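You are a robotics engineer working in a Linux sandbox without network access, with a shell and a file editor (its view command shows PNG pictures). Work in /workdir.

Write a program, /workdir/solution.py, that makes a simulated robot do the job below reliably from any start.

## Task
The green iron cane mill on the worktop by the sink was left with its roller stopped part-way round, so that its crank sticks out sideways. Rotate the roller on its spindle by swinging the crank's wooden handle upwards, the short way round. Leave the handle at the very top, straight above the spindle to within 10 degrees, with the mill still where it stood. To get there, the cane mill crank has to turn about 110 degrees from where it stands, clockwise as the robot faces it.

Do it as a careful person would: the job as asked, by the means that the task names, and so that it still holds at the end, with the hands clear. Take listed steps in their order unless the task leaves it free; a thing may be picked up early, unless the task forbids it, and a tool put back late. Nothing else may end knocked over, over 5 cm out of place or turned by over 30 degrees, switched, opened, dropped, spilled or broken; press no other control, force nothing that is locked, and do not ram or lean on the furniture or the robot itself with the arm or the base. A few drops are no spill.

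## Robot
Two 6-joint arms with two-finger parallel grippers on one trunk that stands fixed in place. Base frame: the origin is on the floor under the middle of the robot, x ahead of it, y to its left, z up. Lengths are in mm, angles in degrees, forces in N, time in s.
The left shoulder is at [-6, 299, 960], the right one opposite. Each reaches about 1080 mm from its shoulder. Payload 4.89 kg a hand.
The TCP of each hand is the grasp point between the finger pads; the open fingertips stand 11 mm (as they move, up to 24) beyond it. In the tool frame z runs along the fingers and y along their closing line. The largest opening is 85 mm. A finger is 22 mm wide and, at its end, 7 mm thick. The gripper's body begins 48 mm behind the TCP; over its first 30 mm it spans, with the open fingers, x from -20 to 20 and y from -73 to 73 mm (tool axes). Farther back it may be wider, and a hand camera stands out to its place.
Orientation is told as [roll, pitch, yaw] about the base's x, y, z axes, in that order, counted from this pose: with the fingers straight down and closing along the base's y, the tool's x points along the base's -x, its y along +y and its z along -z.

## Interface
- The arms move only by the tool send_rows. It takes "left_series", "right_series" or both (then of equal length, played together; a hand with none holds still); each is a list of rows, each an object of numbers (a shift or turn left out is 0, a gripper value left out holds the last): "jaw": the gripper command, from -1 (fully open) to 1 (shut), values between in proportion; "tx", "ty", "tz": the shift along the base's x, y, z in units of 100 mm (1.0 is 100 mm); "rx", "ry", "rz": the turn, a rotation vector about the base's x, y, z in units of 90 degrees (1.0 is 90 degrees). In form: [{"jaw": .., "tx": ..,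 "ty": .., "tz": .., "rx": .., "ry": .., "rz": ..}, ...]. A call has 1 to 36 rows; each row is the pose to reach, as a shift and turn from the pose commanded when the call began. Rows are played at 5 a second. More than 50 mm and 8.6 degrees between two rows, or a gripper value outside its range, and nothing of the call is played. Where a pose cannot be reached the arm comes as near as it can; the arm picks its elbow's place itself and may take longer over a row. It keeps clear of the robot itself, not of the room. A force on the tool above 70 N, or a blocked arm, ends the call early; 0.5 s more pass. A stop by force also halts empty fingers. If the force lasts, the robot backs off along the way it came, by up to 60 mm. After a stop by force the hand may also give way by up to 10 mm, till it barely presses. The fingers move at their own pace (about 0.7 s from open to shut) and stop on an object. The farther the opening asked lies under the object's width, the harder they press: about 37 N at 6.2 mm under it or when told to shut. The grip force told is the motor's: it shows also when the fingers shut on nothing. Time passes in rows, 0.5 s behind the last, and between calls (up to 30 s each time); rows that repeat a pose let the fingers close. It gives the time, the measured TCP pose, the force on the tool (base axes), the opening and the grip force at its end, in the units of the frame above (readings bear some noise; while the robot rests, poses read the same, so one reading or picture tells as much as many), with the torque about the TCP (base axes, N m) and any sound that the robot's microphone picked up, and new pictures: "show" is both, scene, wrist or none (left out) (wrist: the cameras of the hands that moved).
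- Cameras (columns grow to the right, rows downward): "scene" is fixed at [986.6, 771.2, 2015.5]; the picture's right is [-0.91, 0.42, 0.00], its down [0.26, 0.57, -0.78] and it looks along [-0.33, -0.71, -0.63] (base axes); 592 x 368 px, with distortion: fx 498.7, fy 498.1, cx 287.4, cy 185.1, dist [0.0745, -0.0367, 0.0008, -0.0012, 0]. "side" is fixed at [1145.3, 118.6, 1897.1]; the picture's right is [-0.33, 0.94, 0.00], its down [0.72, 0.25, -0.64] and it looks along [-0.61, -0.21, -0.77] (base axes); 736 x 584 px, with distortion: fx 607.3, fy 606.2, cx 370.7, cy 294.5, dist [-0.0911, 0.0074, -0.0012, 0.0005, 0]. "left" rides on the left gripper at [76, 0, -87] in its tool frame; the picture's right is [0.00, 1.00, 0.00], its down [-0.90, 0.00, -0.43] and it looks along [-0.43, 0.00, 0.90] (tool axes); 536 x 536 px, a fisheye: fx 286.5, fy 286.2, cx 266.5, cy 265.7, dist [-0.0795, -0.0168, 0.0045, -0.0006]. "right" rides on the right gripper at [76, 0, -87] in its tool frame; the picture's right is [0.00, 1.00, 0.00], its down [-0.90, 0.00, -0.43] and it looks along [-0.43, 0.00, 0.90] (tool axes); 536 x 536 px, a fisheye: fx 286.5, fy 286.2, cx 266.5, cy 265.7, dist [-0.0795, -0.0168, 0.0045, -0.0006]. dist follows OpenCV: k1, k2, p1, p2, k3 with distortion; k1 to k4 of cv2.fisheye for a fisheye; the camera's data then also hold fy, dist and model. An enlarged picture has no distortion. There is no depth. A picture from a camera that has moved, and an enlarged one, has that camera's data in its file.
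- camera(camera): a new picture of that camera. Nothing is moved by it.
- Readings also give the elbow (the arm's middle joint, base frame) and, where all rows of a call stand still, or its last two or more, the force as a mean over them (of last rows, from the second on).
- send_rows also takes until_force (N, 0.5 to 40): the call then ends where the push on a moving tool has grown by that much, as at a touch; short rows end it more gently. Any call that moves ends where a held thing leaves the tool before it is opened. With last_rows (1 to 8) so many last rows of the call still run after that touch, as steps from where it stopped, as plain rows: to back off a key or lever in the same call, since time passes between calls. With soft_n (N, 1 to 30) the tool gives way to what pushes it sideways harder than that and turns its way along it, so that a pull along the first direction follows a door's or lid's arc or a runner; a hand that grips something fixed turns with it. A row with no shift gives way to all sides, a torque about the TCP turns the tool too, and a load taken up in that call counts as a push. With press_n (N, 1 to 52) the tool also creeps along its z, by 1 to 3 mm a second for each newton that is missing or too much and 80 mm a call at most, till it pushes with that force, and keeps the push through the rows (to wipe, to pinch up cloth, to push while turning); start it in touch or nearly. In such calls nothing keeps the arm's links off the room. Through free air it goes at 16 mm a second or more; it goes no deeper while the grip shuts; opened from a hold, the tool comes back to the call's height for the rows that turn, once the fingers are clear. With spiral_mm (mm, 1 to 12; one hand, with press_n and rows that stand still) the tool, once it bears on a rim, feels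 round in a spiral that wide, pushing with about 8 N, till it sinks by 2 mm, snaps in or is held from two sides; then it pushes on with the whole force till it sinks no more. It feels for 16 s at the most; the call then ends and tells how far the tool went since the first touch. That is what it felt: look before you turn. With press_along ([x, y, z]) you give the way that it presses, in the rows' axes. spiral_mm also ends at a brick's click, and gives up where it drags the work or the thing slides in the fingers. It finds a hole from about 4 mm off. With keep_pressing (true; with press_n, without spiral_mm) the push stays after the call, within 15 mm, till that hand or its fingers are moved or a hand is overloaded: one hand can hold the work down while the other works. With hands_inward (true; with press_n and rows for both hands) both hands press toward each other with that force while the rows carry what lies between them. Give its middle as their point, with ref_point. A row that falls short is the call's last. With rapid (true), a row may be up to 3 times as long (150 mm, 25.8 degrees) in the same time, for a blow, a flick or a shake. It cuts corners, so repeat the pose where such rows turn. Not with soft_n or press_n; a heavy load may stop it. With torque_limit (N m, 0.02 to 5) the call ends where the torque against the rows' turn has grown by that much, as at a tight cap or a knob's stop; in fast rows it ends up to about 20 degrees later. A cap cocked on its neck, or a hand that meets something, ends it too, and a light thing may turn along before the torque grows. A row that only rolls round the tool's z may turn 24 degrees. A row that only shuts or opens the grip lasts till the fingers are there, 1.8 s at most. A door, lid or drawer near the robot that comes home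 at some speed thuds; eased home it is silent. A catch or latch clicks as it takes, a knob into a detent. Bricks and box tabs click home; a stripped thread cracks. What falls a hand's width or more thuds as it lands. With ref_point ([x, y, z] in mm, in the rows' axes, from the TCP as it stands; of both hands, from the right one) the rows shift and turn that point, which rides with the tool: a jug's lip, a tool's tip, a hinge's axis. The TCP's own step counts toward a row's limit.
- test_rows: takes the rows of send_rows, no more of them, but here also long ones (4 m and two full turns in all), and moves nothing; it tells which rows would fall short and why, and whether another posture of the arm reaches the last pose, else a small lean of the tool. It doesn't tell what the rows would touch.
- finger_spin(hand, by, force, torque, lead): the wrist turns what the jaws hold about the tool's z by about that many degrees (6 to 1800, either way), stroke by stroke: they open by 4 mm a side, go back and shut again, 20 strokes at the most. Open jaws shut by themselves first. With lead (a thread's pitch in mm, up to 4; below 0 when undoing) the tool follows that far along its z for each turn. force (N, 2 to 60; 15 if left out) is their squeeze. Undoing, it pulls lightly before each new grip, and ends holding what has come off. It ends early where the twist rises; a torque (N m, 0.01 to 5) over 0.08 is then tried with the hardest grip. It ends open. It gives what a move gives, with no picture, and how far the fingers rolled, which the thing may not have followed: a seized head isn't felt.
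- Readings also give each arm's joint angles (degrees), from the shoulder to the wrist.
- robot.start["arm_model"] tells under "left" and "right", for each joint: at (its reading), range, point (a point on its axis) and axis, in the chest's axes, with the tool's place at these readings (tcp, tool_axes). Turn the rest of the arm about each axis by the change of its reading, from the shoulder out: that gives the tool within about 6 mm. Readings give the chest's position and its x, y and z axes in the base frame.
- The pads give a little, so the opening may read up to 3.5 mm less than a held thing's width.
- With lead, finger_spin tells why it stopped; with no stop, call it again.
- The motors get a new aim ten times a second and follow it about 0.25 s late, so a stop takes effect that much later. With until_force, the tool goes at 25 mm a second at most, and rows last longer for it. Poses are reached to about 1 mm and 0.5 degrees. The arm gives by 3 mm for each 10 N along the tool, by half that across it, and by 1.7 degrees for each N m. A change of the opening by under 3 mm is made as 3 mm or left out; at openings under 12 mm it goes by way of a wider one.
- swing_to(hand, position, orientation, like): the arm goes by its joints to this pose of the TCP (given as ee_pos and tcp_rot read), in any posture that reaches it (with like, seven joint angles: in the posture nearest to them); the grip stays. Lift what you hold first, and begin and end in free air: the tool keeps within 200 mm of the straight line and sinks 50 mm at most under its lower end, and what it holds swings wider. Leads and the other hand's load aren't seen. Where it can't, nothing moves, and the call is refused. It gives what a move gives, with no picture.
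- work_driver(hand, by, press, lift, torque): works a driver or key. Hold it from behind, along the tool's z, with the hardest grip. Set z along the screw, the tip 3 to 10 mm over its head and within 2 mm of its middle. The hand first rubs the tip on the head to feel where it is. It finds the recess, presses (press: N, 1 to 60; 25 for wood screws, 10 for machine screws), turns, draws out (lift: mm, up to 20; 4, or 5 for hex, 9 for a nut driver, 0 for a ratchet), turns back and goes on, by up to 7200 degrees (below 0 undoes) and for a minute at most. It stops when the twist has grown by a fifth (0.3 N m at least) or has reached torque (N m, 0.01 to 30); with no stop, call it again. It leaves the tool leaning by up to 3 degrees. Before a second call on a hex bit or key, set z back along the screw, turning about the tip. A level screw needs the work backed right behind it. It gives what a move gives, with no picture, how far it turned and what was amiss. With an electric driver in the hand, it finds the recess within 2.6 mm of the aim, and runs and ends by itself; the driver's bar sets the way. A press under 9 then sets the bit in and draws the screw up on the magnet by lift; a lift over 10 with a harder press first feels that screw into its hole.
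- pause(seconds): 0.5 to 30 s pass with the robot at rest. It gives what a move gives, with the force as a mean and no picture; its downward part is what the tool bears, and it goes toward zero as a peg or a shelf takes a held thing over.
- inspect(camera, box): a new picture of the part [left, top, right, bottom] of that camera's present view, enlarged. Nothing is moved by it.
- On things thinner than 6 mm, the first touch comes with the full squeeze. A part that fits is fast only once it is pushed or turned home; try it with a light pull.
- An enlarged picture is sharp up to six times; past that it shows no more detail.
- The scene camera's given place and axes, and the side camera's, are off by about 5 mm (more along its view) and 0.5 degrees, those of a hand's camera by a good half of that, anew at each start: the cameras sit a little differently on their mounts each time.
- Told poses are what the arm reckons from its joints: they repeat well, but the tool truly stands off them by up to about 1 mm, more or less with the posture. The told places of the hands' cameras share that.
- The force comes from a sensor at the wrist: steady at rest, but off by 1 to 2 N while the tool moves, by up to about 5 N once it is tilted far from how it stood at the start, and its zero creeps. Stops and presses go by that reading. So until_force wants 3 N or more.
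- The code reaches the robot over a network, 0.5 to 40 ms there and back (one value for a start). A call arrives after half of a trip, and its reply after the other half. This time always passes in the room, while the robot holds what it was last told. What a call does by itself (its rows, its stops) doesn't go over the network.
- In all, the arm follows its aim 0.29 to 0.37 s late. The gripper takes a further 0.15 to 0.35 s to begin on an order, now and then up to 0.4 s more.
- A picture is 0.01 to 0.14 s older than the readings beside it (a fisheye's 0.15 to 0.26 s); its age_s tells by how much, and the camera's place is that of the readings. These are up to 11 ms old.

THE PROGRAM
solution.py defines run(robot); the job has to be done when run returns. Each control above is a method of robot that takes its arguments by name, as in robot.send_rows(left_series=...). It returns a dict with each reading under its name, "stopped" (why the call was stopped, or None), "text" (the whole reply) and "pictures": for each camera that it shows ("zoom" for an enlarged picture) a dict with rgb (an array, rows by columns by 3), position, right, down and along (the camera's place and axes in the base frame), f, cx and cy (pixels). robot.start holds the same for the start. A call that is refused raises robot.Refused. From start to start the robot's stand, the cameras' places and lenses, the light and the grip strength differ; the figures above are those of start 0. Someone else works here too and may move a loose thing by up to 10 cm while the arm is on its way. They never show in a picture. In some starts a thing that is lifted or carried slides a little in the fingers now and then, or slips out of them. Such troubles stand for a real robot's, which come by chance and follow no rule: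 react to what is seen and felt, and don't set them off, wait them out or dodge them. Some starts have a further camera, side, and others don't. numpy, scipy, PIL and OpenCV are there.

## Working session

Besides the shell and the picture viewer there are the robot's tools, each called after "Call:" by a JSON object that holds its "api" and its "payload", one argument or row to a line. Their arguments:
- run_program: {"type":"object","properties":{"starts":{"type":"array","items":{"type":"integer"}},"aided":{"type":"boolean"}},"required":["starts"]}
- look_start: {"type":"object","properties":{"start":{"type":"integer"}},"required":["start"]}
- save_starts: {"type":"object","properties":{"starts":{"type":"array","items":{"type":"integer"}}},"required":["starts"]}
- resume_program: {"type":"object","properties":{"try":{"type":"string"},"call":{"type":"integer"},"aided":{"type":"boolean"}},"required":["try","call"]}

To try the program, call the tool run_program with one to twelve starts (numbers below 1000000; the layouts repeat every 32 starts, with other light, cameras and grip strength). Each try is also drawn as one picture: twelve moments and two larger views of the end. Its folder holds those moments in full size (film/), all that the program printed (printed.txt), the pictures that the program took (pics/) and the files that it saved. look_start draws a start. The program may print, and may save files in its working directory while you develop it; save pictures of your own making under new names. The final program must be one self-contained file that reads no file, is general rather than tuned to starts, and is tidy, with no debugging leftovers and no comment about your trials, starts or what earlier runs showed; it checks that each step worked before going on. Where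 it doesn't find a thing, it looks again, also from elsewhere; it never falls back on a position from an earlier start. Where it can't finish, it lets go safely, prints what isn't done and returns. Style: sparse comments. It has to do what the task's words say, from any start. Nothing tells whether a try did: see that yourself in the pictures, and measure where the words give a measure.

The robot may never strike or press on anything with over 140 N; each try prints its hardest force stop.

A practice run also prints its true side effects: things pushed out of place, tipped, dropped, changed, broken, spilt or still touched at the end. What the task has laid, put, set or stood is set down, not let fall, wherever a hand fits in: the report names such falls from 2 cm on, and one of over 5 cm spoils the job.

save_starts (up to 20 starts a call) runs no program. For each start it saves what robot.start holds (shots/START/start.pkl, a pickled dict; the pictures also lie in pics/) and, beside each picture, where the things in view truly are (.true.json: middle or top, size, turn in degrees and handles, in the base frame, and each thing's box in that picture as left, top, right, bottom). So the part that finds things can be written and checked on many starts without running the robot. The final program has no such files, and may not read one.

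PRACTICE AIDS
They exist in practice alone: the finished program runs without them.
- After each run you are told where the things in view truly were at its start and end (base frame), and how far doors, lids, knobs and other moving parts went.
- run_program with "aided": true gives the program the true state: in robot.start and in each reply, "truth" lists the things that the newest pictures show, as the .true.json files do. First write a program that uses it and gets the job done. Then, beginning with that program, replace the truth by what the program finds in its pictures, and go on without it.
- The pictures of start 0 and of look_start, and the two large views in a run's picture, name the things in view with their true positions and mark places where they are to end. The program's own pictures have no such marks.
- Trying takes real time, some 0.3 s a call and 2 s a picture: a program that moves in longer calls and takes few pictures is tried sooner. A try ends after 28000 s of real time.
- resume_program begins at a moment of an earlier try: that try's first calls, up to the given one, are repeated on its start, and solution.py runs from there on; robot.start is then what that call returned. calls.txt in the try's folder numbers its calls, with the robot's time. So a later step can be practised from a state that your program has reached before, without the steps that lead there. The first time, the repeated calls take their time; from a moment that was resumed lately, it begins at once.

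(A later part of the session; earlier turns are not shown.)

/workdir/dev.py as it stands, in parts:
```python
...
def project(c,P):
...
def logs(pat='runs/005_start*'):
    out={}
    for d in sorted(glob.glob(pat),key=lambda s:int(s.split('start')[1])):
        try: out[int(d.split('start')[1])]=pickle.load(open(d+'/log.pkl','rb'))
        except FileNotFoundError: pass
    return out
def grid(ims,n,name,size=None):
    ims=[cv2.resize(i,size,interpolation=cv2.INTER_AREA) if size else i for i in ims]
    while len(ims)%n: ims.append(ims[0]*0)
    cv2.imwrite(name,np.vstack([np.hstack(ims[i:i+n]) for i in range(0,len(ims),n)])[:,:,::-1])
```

View /workdir/m0.png

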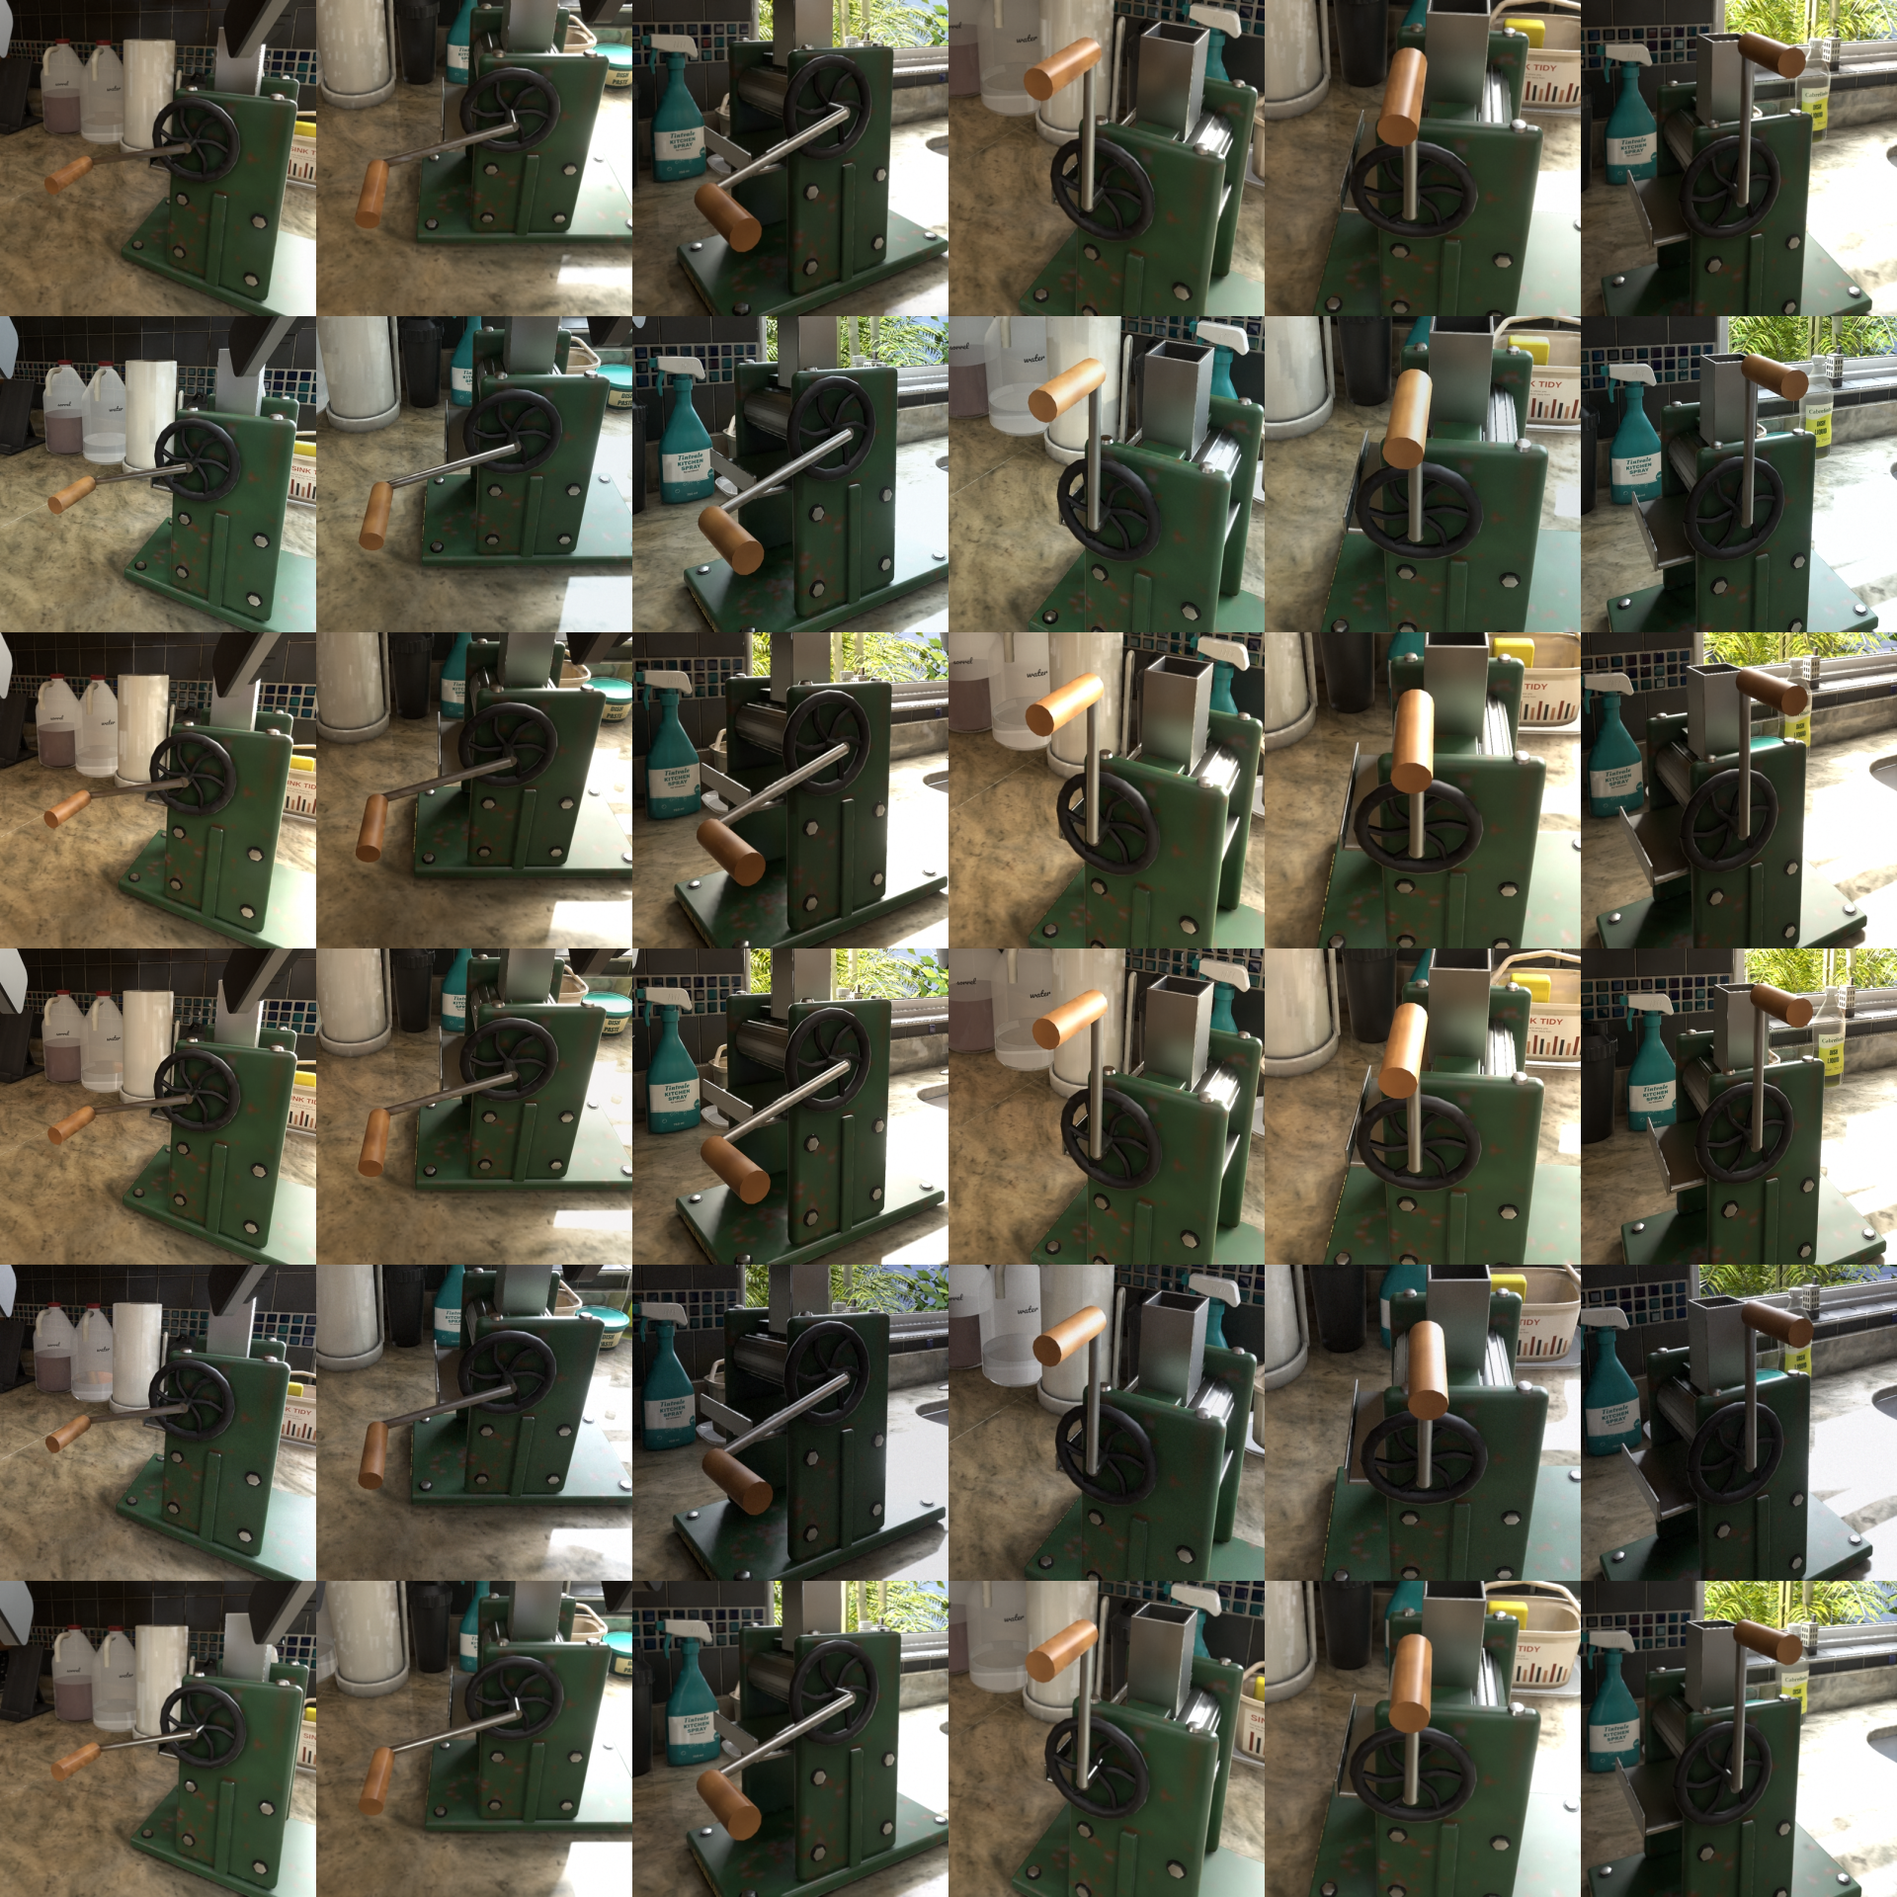

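View /workdir/m1.png

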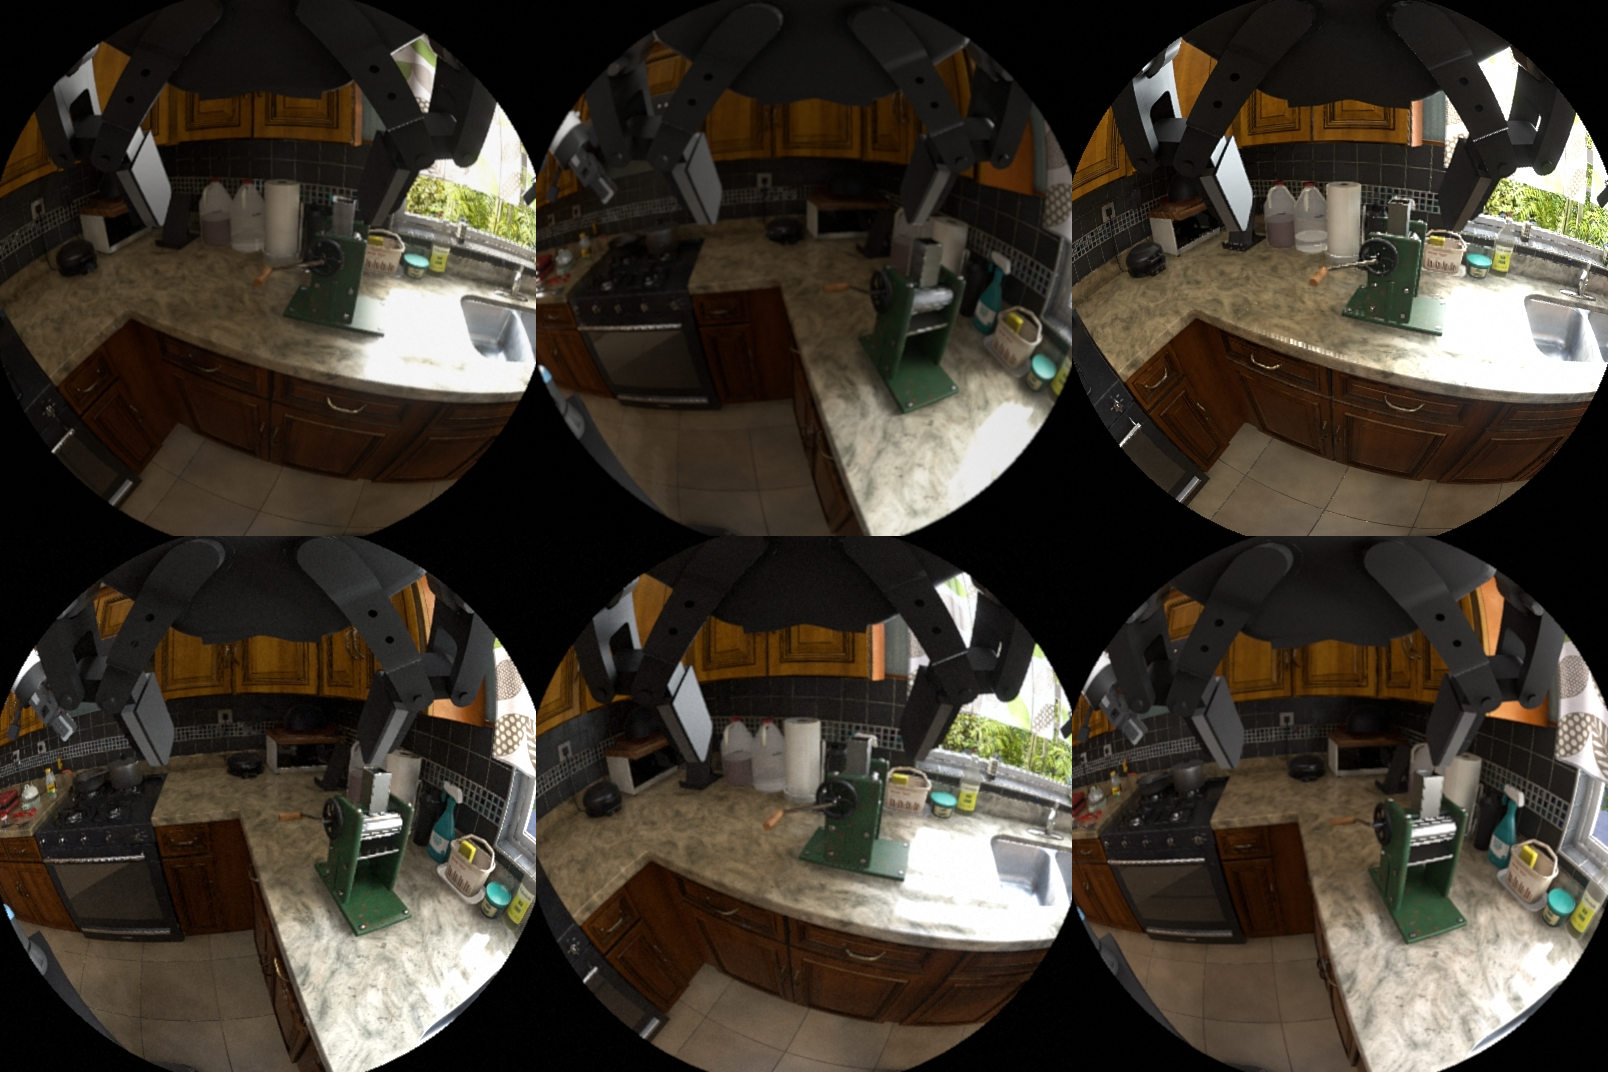

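```bash
cd /workdir; cat > dims.py <<'EOF'
from dev import *
from scipy.optimize import minimize
from scipy.ndimage import map_coordinates
UP=np.array([0,0,1.])
def unit(v): return v/np.linalg.norm(v,axis=-1,keepdims=True)
def outline(piv,yaw,ang,d,eye):
    throw,h0,h1,hr,rs,rr,ws,wR,wr=d
    ax=np.array([np.cos(yaw),np.sin(yaw),0]); left=np.cross(UP,ax)
    rad=np.cos(ang)*UP-np.sin(ang)*left; tan=np.cross(ax,rad)
    P=[];N=[]
    def tube(c,t,r):
        n=unit(np.cross(t,c-eye))
        for s in (1,-1): P.append(c+s*r*n); N.append(s*n)
    h=piv+throw*rad
    tube(h+np.linspace(h0+2,h1-2,14)[:,None]*ax,ax,hr)
    v=h-eye; v=unit(v-ax*(v@ax)); w=np.cross(ax,v)
    q=np.linspace(-1.3,1.3,9)[:,None]
    for s,sg in ((h0,1),(h1,-1)):
        o=sg*np.cos(q)*v+np.sin(q)*w; c=h+s*ax+hr*o
        n=unit(np.cross(np.cross(ax,o),c-eye)); n*=np.sign((n*o).sum(1))[:,None]
        P.append(c);N.append(n)
    tube(piv+rs*ax+np.linspace(10,110,20)[:,None]*rad,rad,rr)
    q=np.arange(40)[:,None]*np.pi/20; o=np.cos(q)*UP+np.sin(q)*left
    tube(piv+ws*ax+wR*o,np.cross(ax,o),wr)
    return np.vstack(P),np.vstack(N)
def prep(p): return np.log(cv2.GaussianBlur(p['rgb'].astype(np.float32),(0,0),0.9)+10)
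def samp(im,uv): return cv2.remap(im,uv[None].astype(np.float32),None,cv2.INTER_LINEAR,borderMode=cv2.BORDER_REPLICATE)[0]
def score(pics,ims,piv,yaw,ang,d,dl):
    s=0
    for p,im in zip(pics,ims):
        P,N=outline(piv,yaw,ang,d,p['position'])
        e=np.linalg.norm(samp(im,project(p,P+dl*N))-samp(im,project(p,P-dl*N)),axis=1)
        s+=(e/(e+0.4)).mean()
    return s/len(pics)
L=logs(); D=[]
for k,l in L.items():
    for s in l['sets']:
        if s.get('pre'): continue
        D.append([k,s['pics'],[prep(p) for p in s['pics']],np.r_[l['pivot'],-45,s['angle']-180],np.r_[l['pivot'],-45,s['angle']-180]])
d=np.array([140,-108,-39,11,-33,5,0,46,6.])
f=lambda x,d,e,dl: score(e[1],e[2],x[:3],np.radians(x[3]),np.radians(x[4]),d,dl)
def nm(fn,x,st,it): return minimize(fn,x,method='Nelder-Mead',options=dict(initial_simplex=np.vstack([x,x+np.eye(len(x))*st]),maxfev=it,xatol=.03,fatol=1e-5)).x
for dl in (2.5,1.5,1,.6,.6):
    for e in D: e[3]=nm(lambda x:-f(x,d,e,dl),e[3],dl,200)
    d=nm(lambda d:-sum(f(e[3],d,e,dl) for e in D),d,dl,350)
    print(dl,d.round(1))
for e in D: print(e[0],(e[3]-e[4]).round(1),round(f(e[3],d,e,.6),3))
ims=[]
for e in D[:2]:
    for p in e[1]:
        im=p['rgb'].copy(); x=e[3]
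        for u in project(p,outline(x[:3],*np.radians(x[3:]),d,p['position'])[0]): cv2.circle(im,tuple(u.round().astype(int)),1,(0,255,255),-1)
        ims.append(im[::-1,::-1])
grid(ims,3,'m1.png')
EOF
time python3 dims.py
```

```text
2.5 [ 139.8 -103.9  -39.7   11.3  -34.2    5.    -6.2   48.7    0. ]
1.5 [ 139.7 -104.   -38.3   10.9  -34.3    4.9   -6.3   48.8    0. ]
1 [ 1.396e+02 -1.039e+02 -3.830e+01  1.100e+01 -3.440e+01  4.800e+00
 -8.100e+00  4.960e+01 -1.000e-01]
0.6 [ 139.6 -104.   -38.4   11.   -34.2    4.9   -9.5   50.3    0. ]
0.6 [ 139.7 -104.   -38.5   10.9  -34.1    4.9   -9.5   50.3    0. ]
0 [ 2.5  2.6  2.8 -0.6 -0.9] 0.435
0 [3.3 1.9 1.6 0.  0.2] 0.516
1 [-4.9  1.9 -2.2 -0.8 -0.5] 0.519
1 [-3.4  1.5 -2.9  0.1 -0.1] 0.497
2 [-1.6  2.3  0.  -0.8 -0.7] 0.499
2 [-0.9  0.4  0.1  0.1 -0. ] 0.454
3 [-0.6  2.2 -4.  -0.8 -0.5] 0.532
3 [ 0.  -0.6 -4.   0.3 -0.3] 0.501
5 [-0.4  2.8 -1.7 -0.6 -0.2] 0.524
5 [ 0.3  2.8 -1.6  0.9 -0.1] 0.481
7 [ 0.6 -3.1  1.7  1.4  0.5] 0.434
7 [-0.8 -1.2  1.   0.3 -0.5] 0.51
9 [ 0.1  2.9  0.5 -0.4  0.1] 0.547
9 [0.7 2.4 0.9 0.1 0.1] 0.525
13 [-0.1  0.8 -2.2 -0.2  0.1] 0.567
13 [-0.4  1.  -1.9  0.  -0.1] 0.542
18 [-0.9  0.9  2.9 -0.3 -0.3] 0.511
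18 [-1.8  1.4  2.7  0.8 -0.3] 0.464
22 [-2.3  0.4  0.6 -0.4 -0.4] 0.573
22 [-2.5  0.  -0.1  0.1  0. ] 0.554
24 [-1.7  1.5 -1.3 -0.6 -0.3] 0.541
24 [-0.5  0.1 -1.4  0.3  0.1] 0.551
24 [-1.   0.6 -1.8  0.4  1.8] 0.526
38 [ 0.4  3.1 -3.9 -0.4  0.2] 0.446
38 [ 1.1  1.7 -4.3 -0.2 -0.1] 0.451
38 [ 1.   1.6 -3.2 -0.1  0.4] 0.47
real	0m59.368s
user	0m59.239s
sys	0m0.260s
```

View /workdir/m1.png

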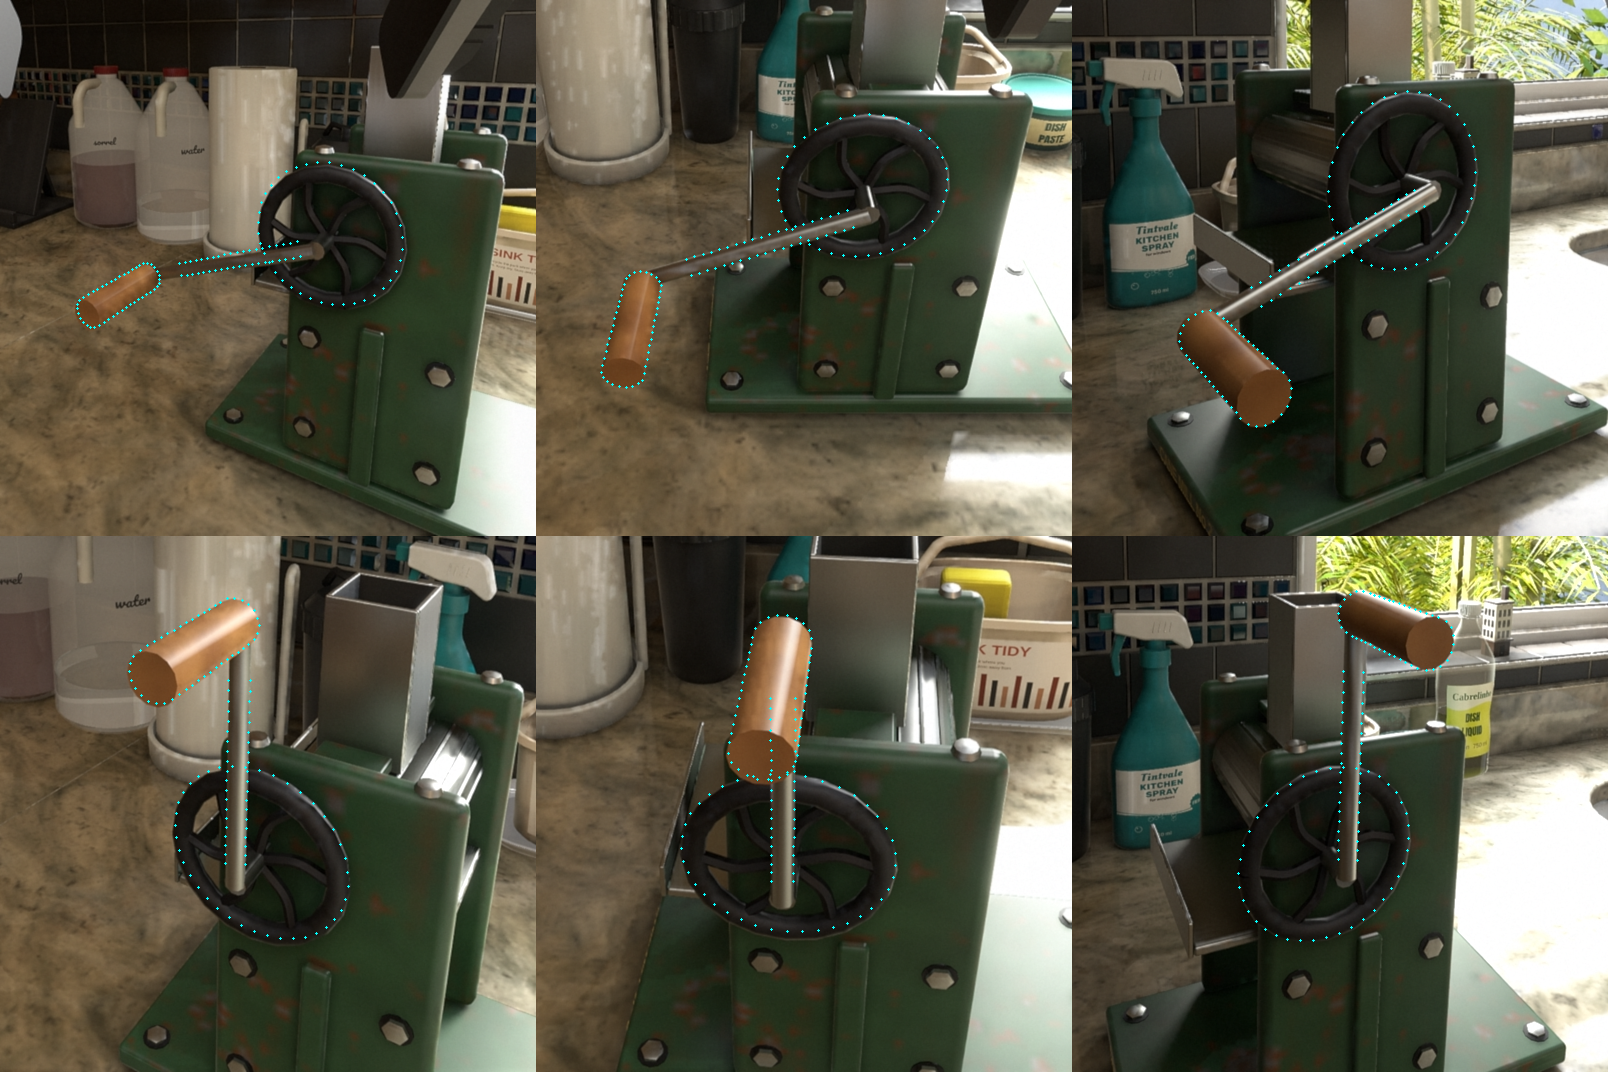

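```bash
cd /workdir; sed -i 's/d=np.array(\[140,-108,-39,11,-33,5,0,46,6.\])/d=np.array([140,-104,-38.5,11,-34,5,-10,45,5.])/; s/for dl in (2.5,1.5,1,.6,.6)/for dl in (1.5,1,.6,.6)/; s/^for dl in/for e in D: e[3]=nm(lambda x:-f(x,d,e,2.5),e[3],2.5,200)\nfor dl in/' dims.py; python3 dims.py | head -8
python3 - <<'EOF'
from dev import *
L=logs()
ims=[]
for k in (0,5,13,22):
    row=[]
    for c in ('left','right'):
        rgb=L[k]['survey'][c]['rgb']
        lg=np.log(cv2.GaussianBlur(rgb.astype(np.float32),(0,0),0.8)+12)
        o=lg@np.float32([1,-.7,-.3]); g=lg[...,1]-np.maximum(lg[...,0],lg[...,2])
        d=cv2.GaussianBlur(o,(0,0),2)-cv2.GaussianBlur(o,(0,0),8)
        ims+=[np.dstack([np.clip(o*400,0,255)]*3).astype(np.uint8)[::-1,::-1],np.dstack([np.clip(d*1500,0,255),np.clip(g*1200,0,255),d*0]).astype(np.uint8)[::-1,::-1]]
grid(ims,4,'m0.png',(450,450))
EOF
```

```text
1.5 [ 140.  -103.9  -38.5   10.9  -34.2    4.9  -10.    45.     5. ]
1 [ 140.  -103.9  -38.4   10.9  -34.2    4.9  -10.1   44.6    5.4]
0.6 [ 140.  -103.9  -38.4   10.9  -34.2    4.9  -10.1   44.6    5.4]
0.6 [ 140.  -103.9  -38.4   10.9  -34.2    4.9  -10.1   44.6    5.4]
0 [ 2.5  1.7  0.8 -0.4  0. ] 0.46
0 [ 2.8  2.2  1.3 -0.1  0.2] 0.519
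1 [-3.4  1.  -2.6  0.  -0.3] 0.517
1 [-3.8  1.2 -3.5 -0.1 -0.2] 0.489
```

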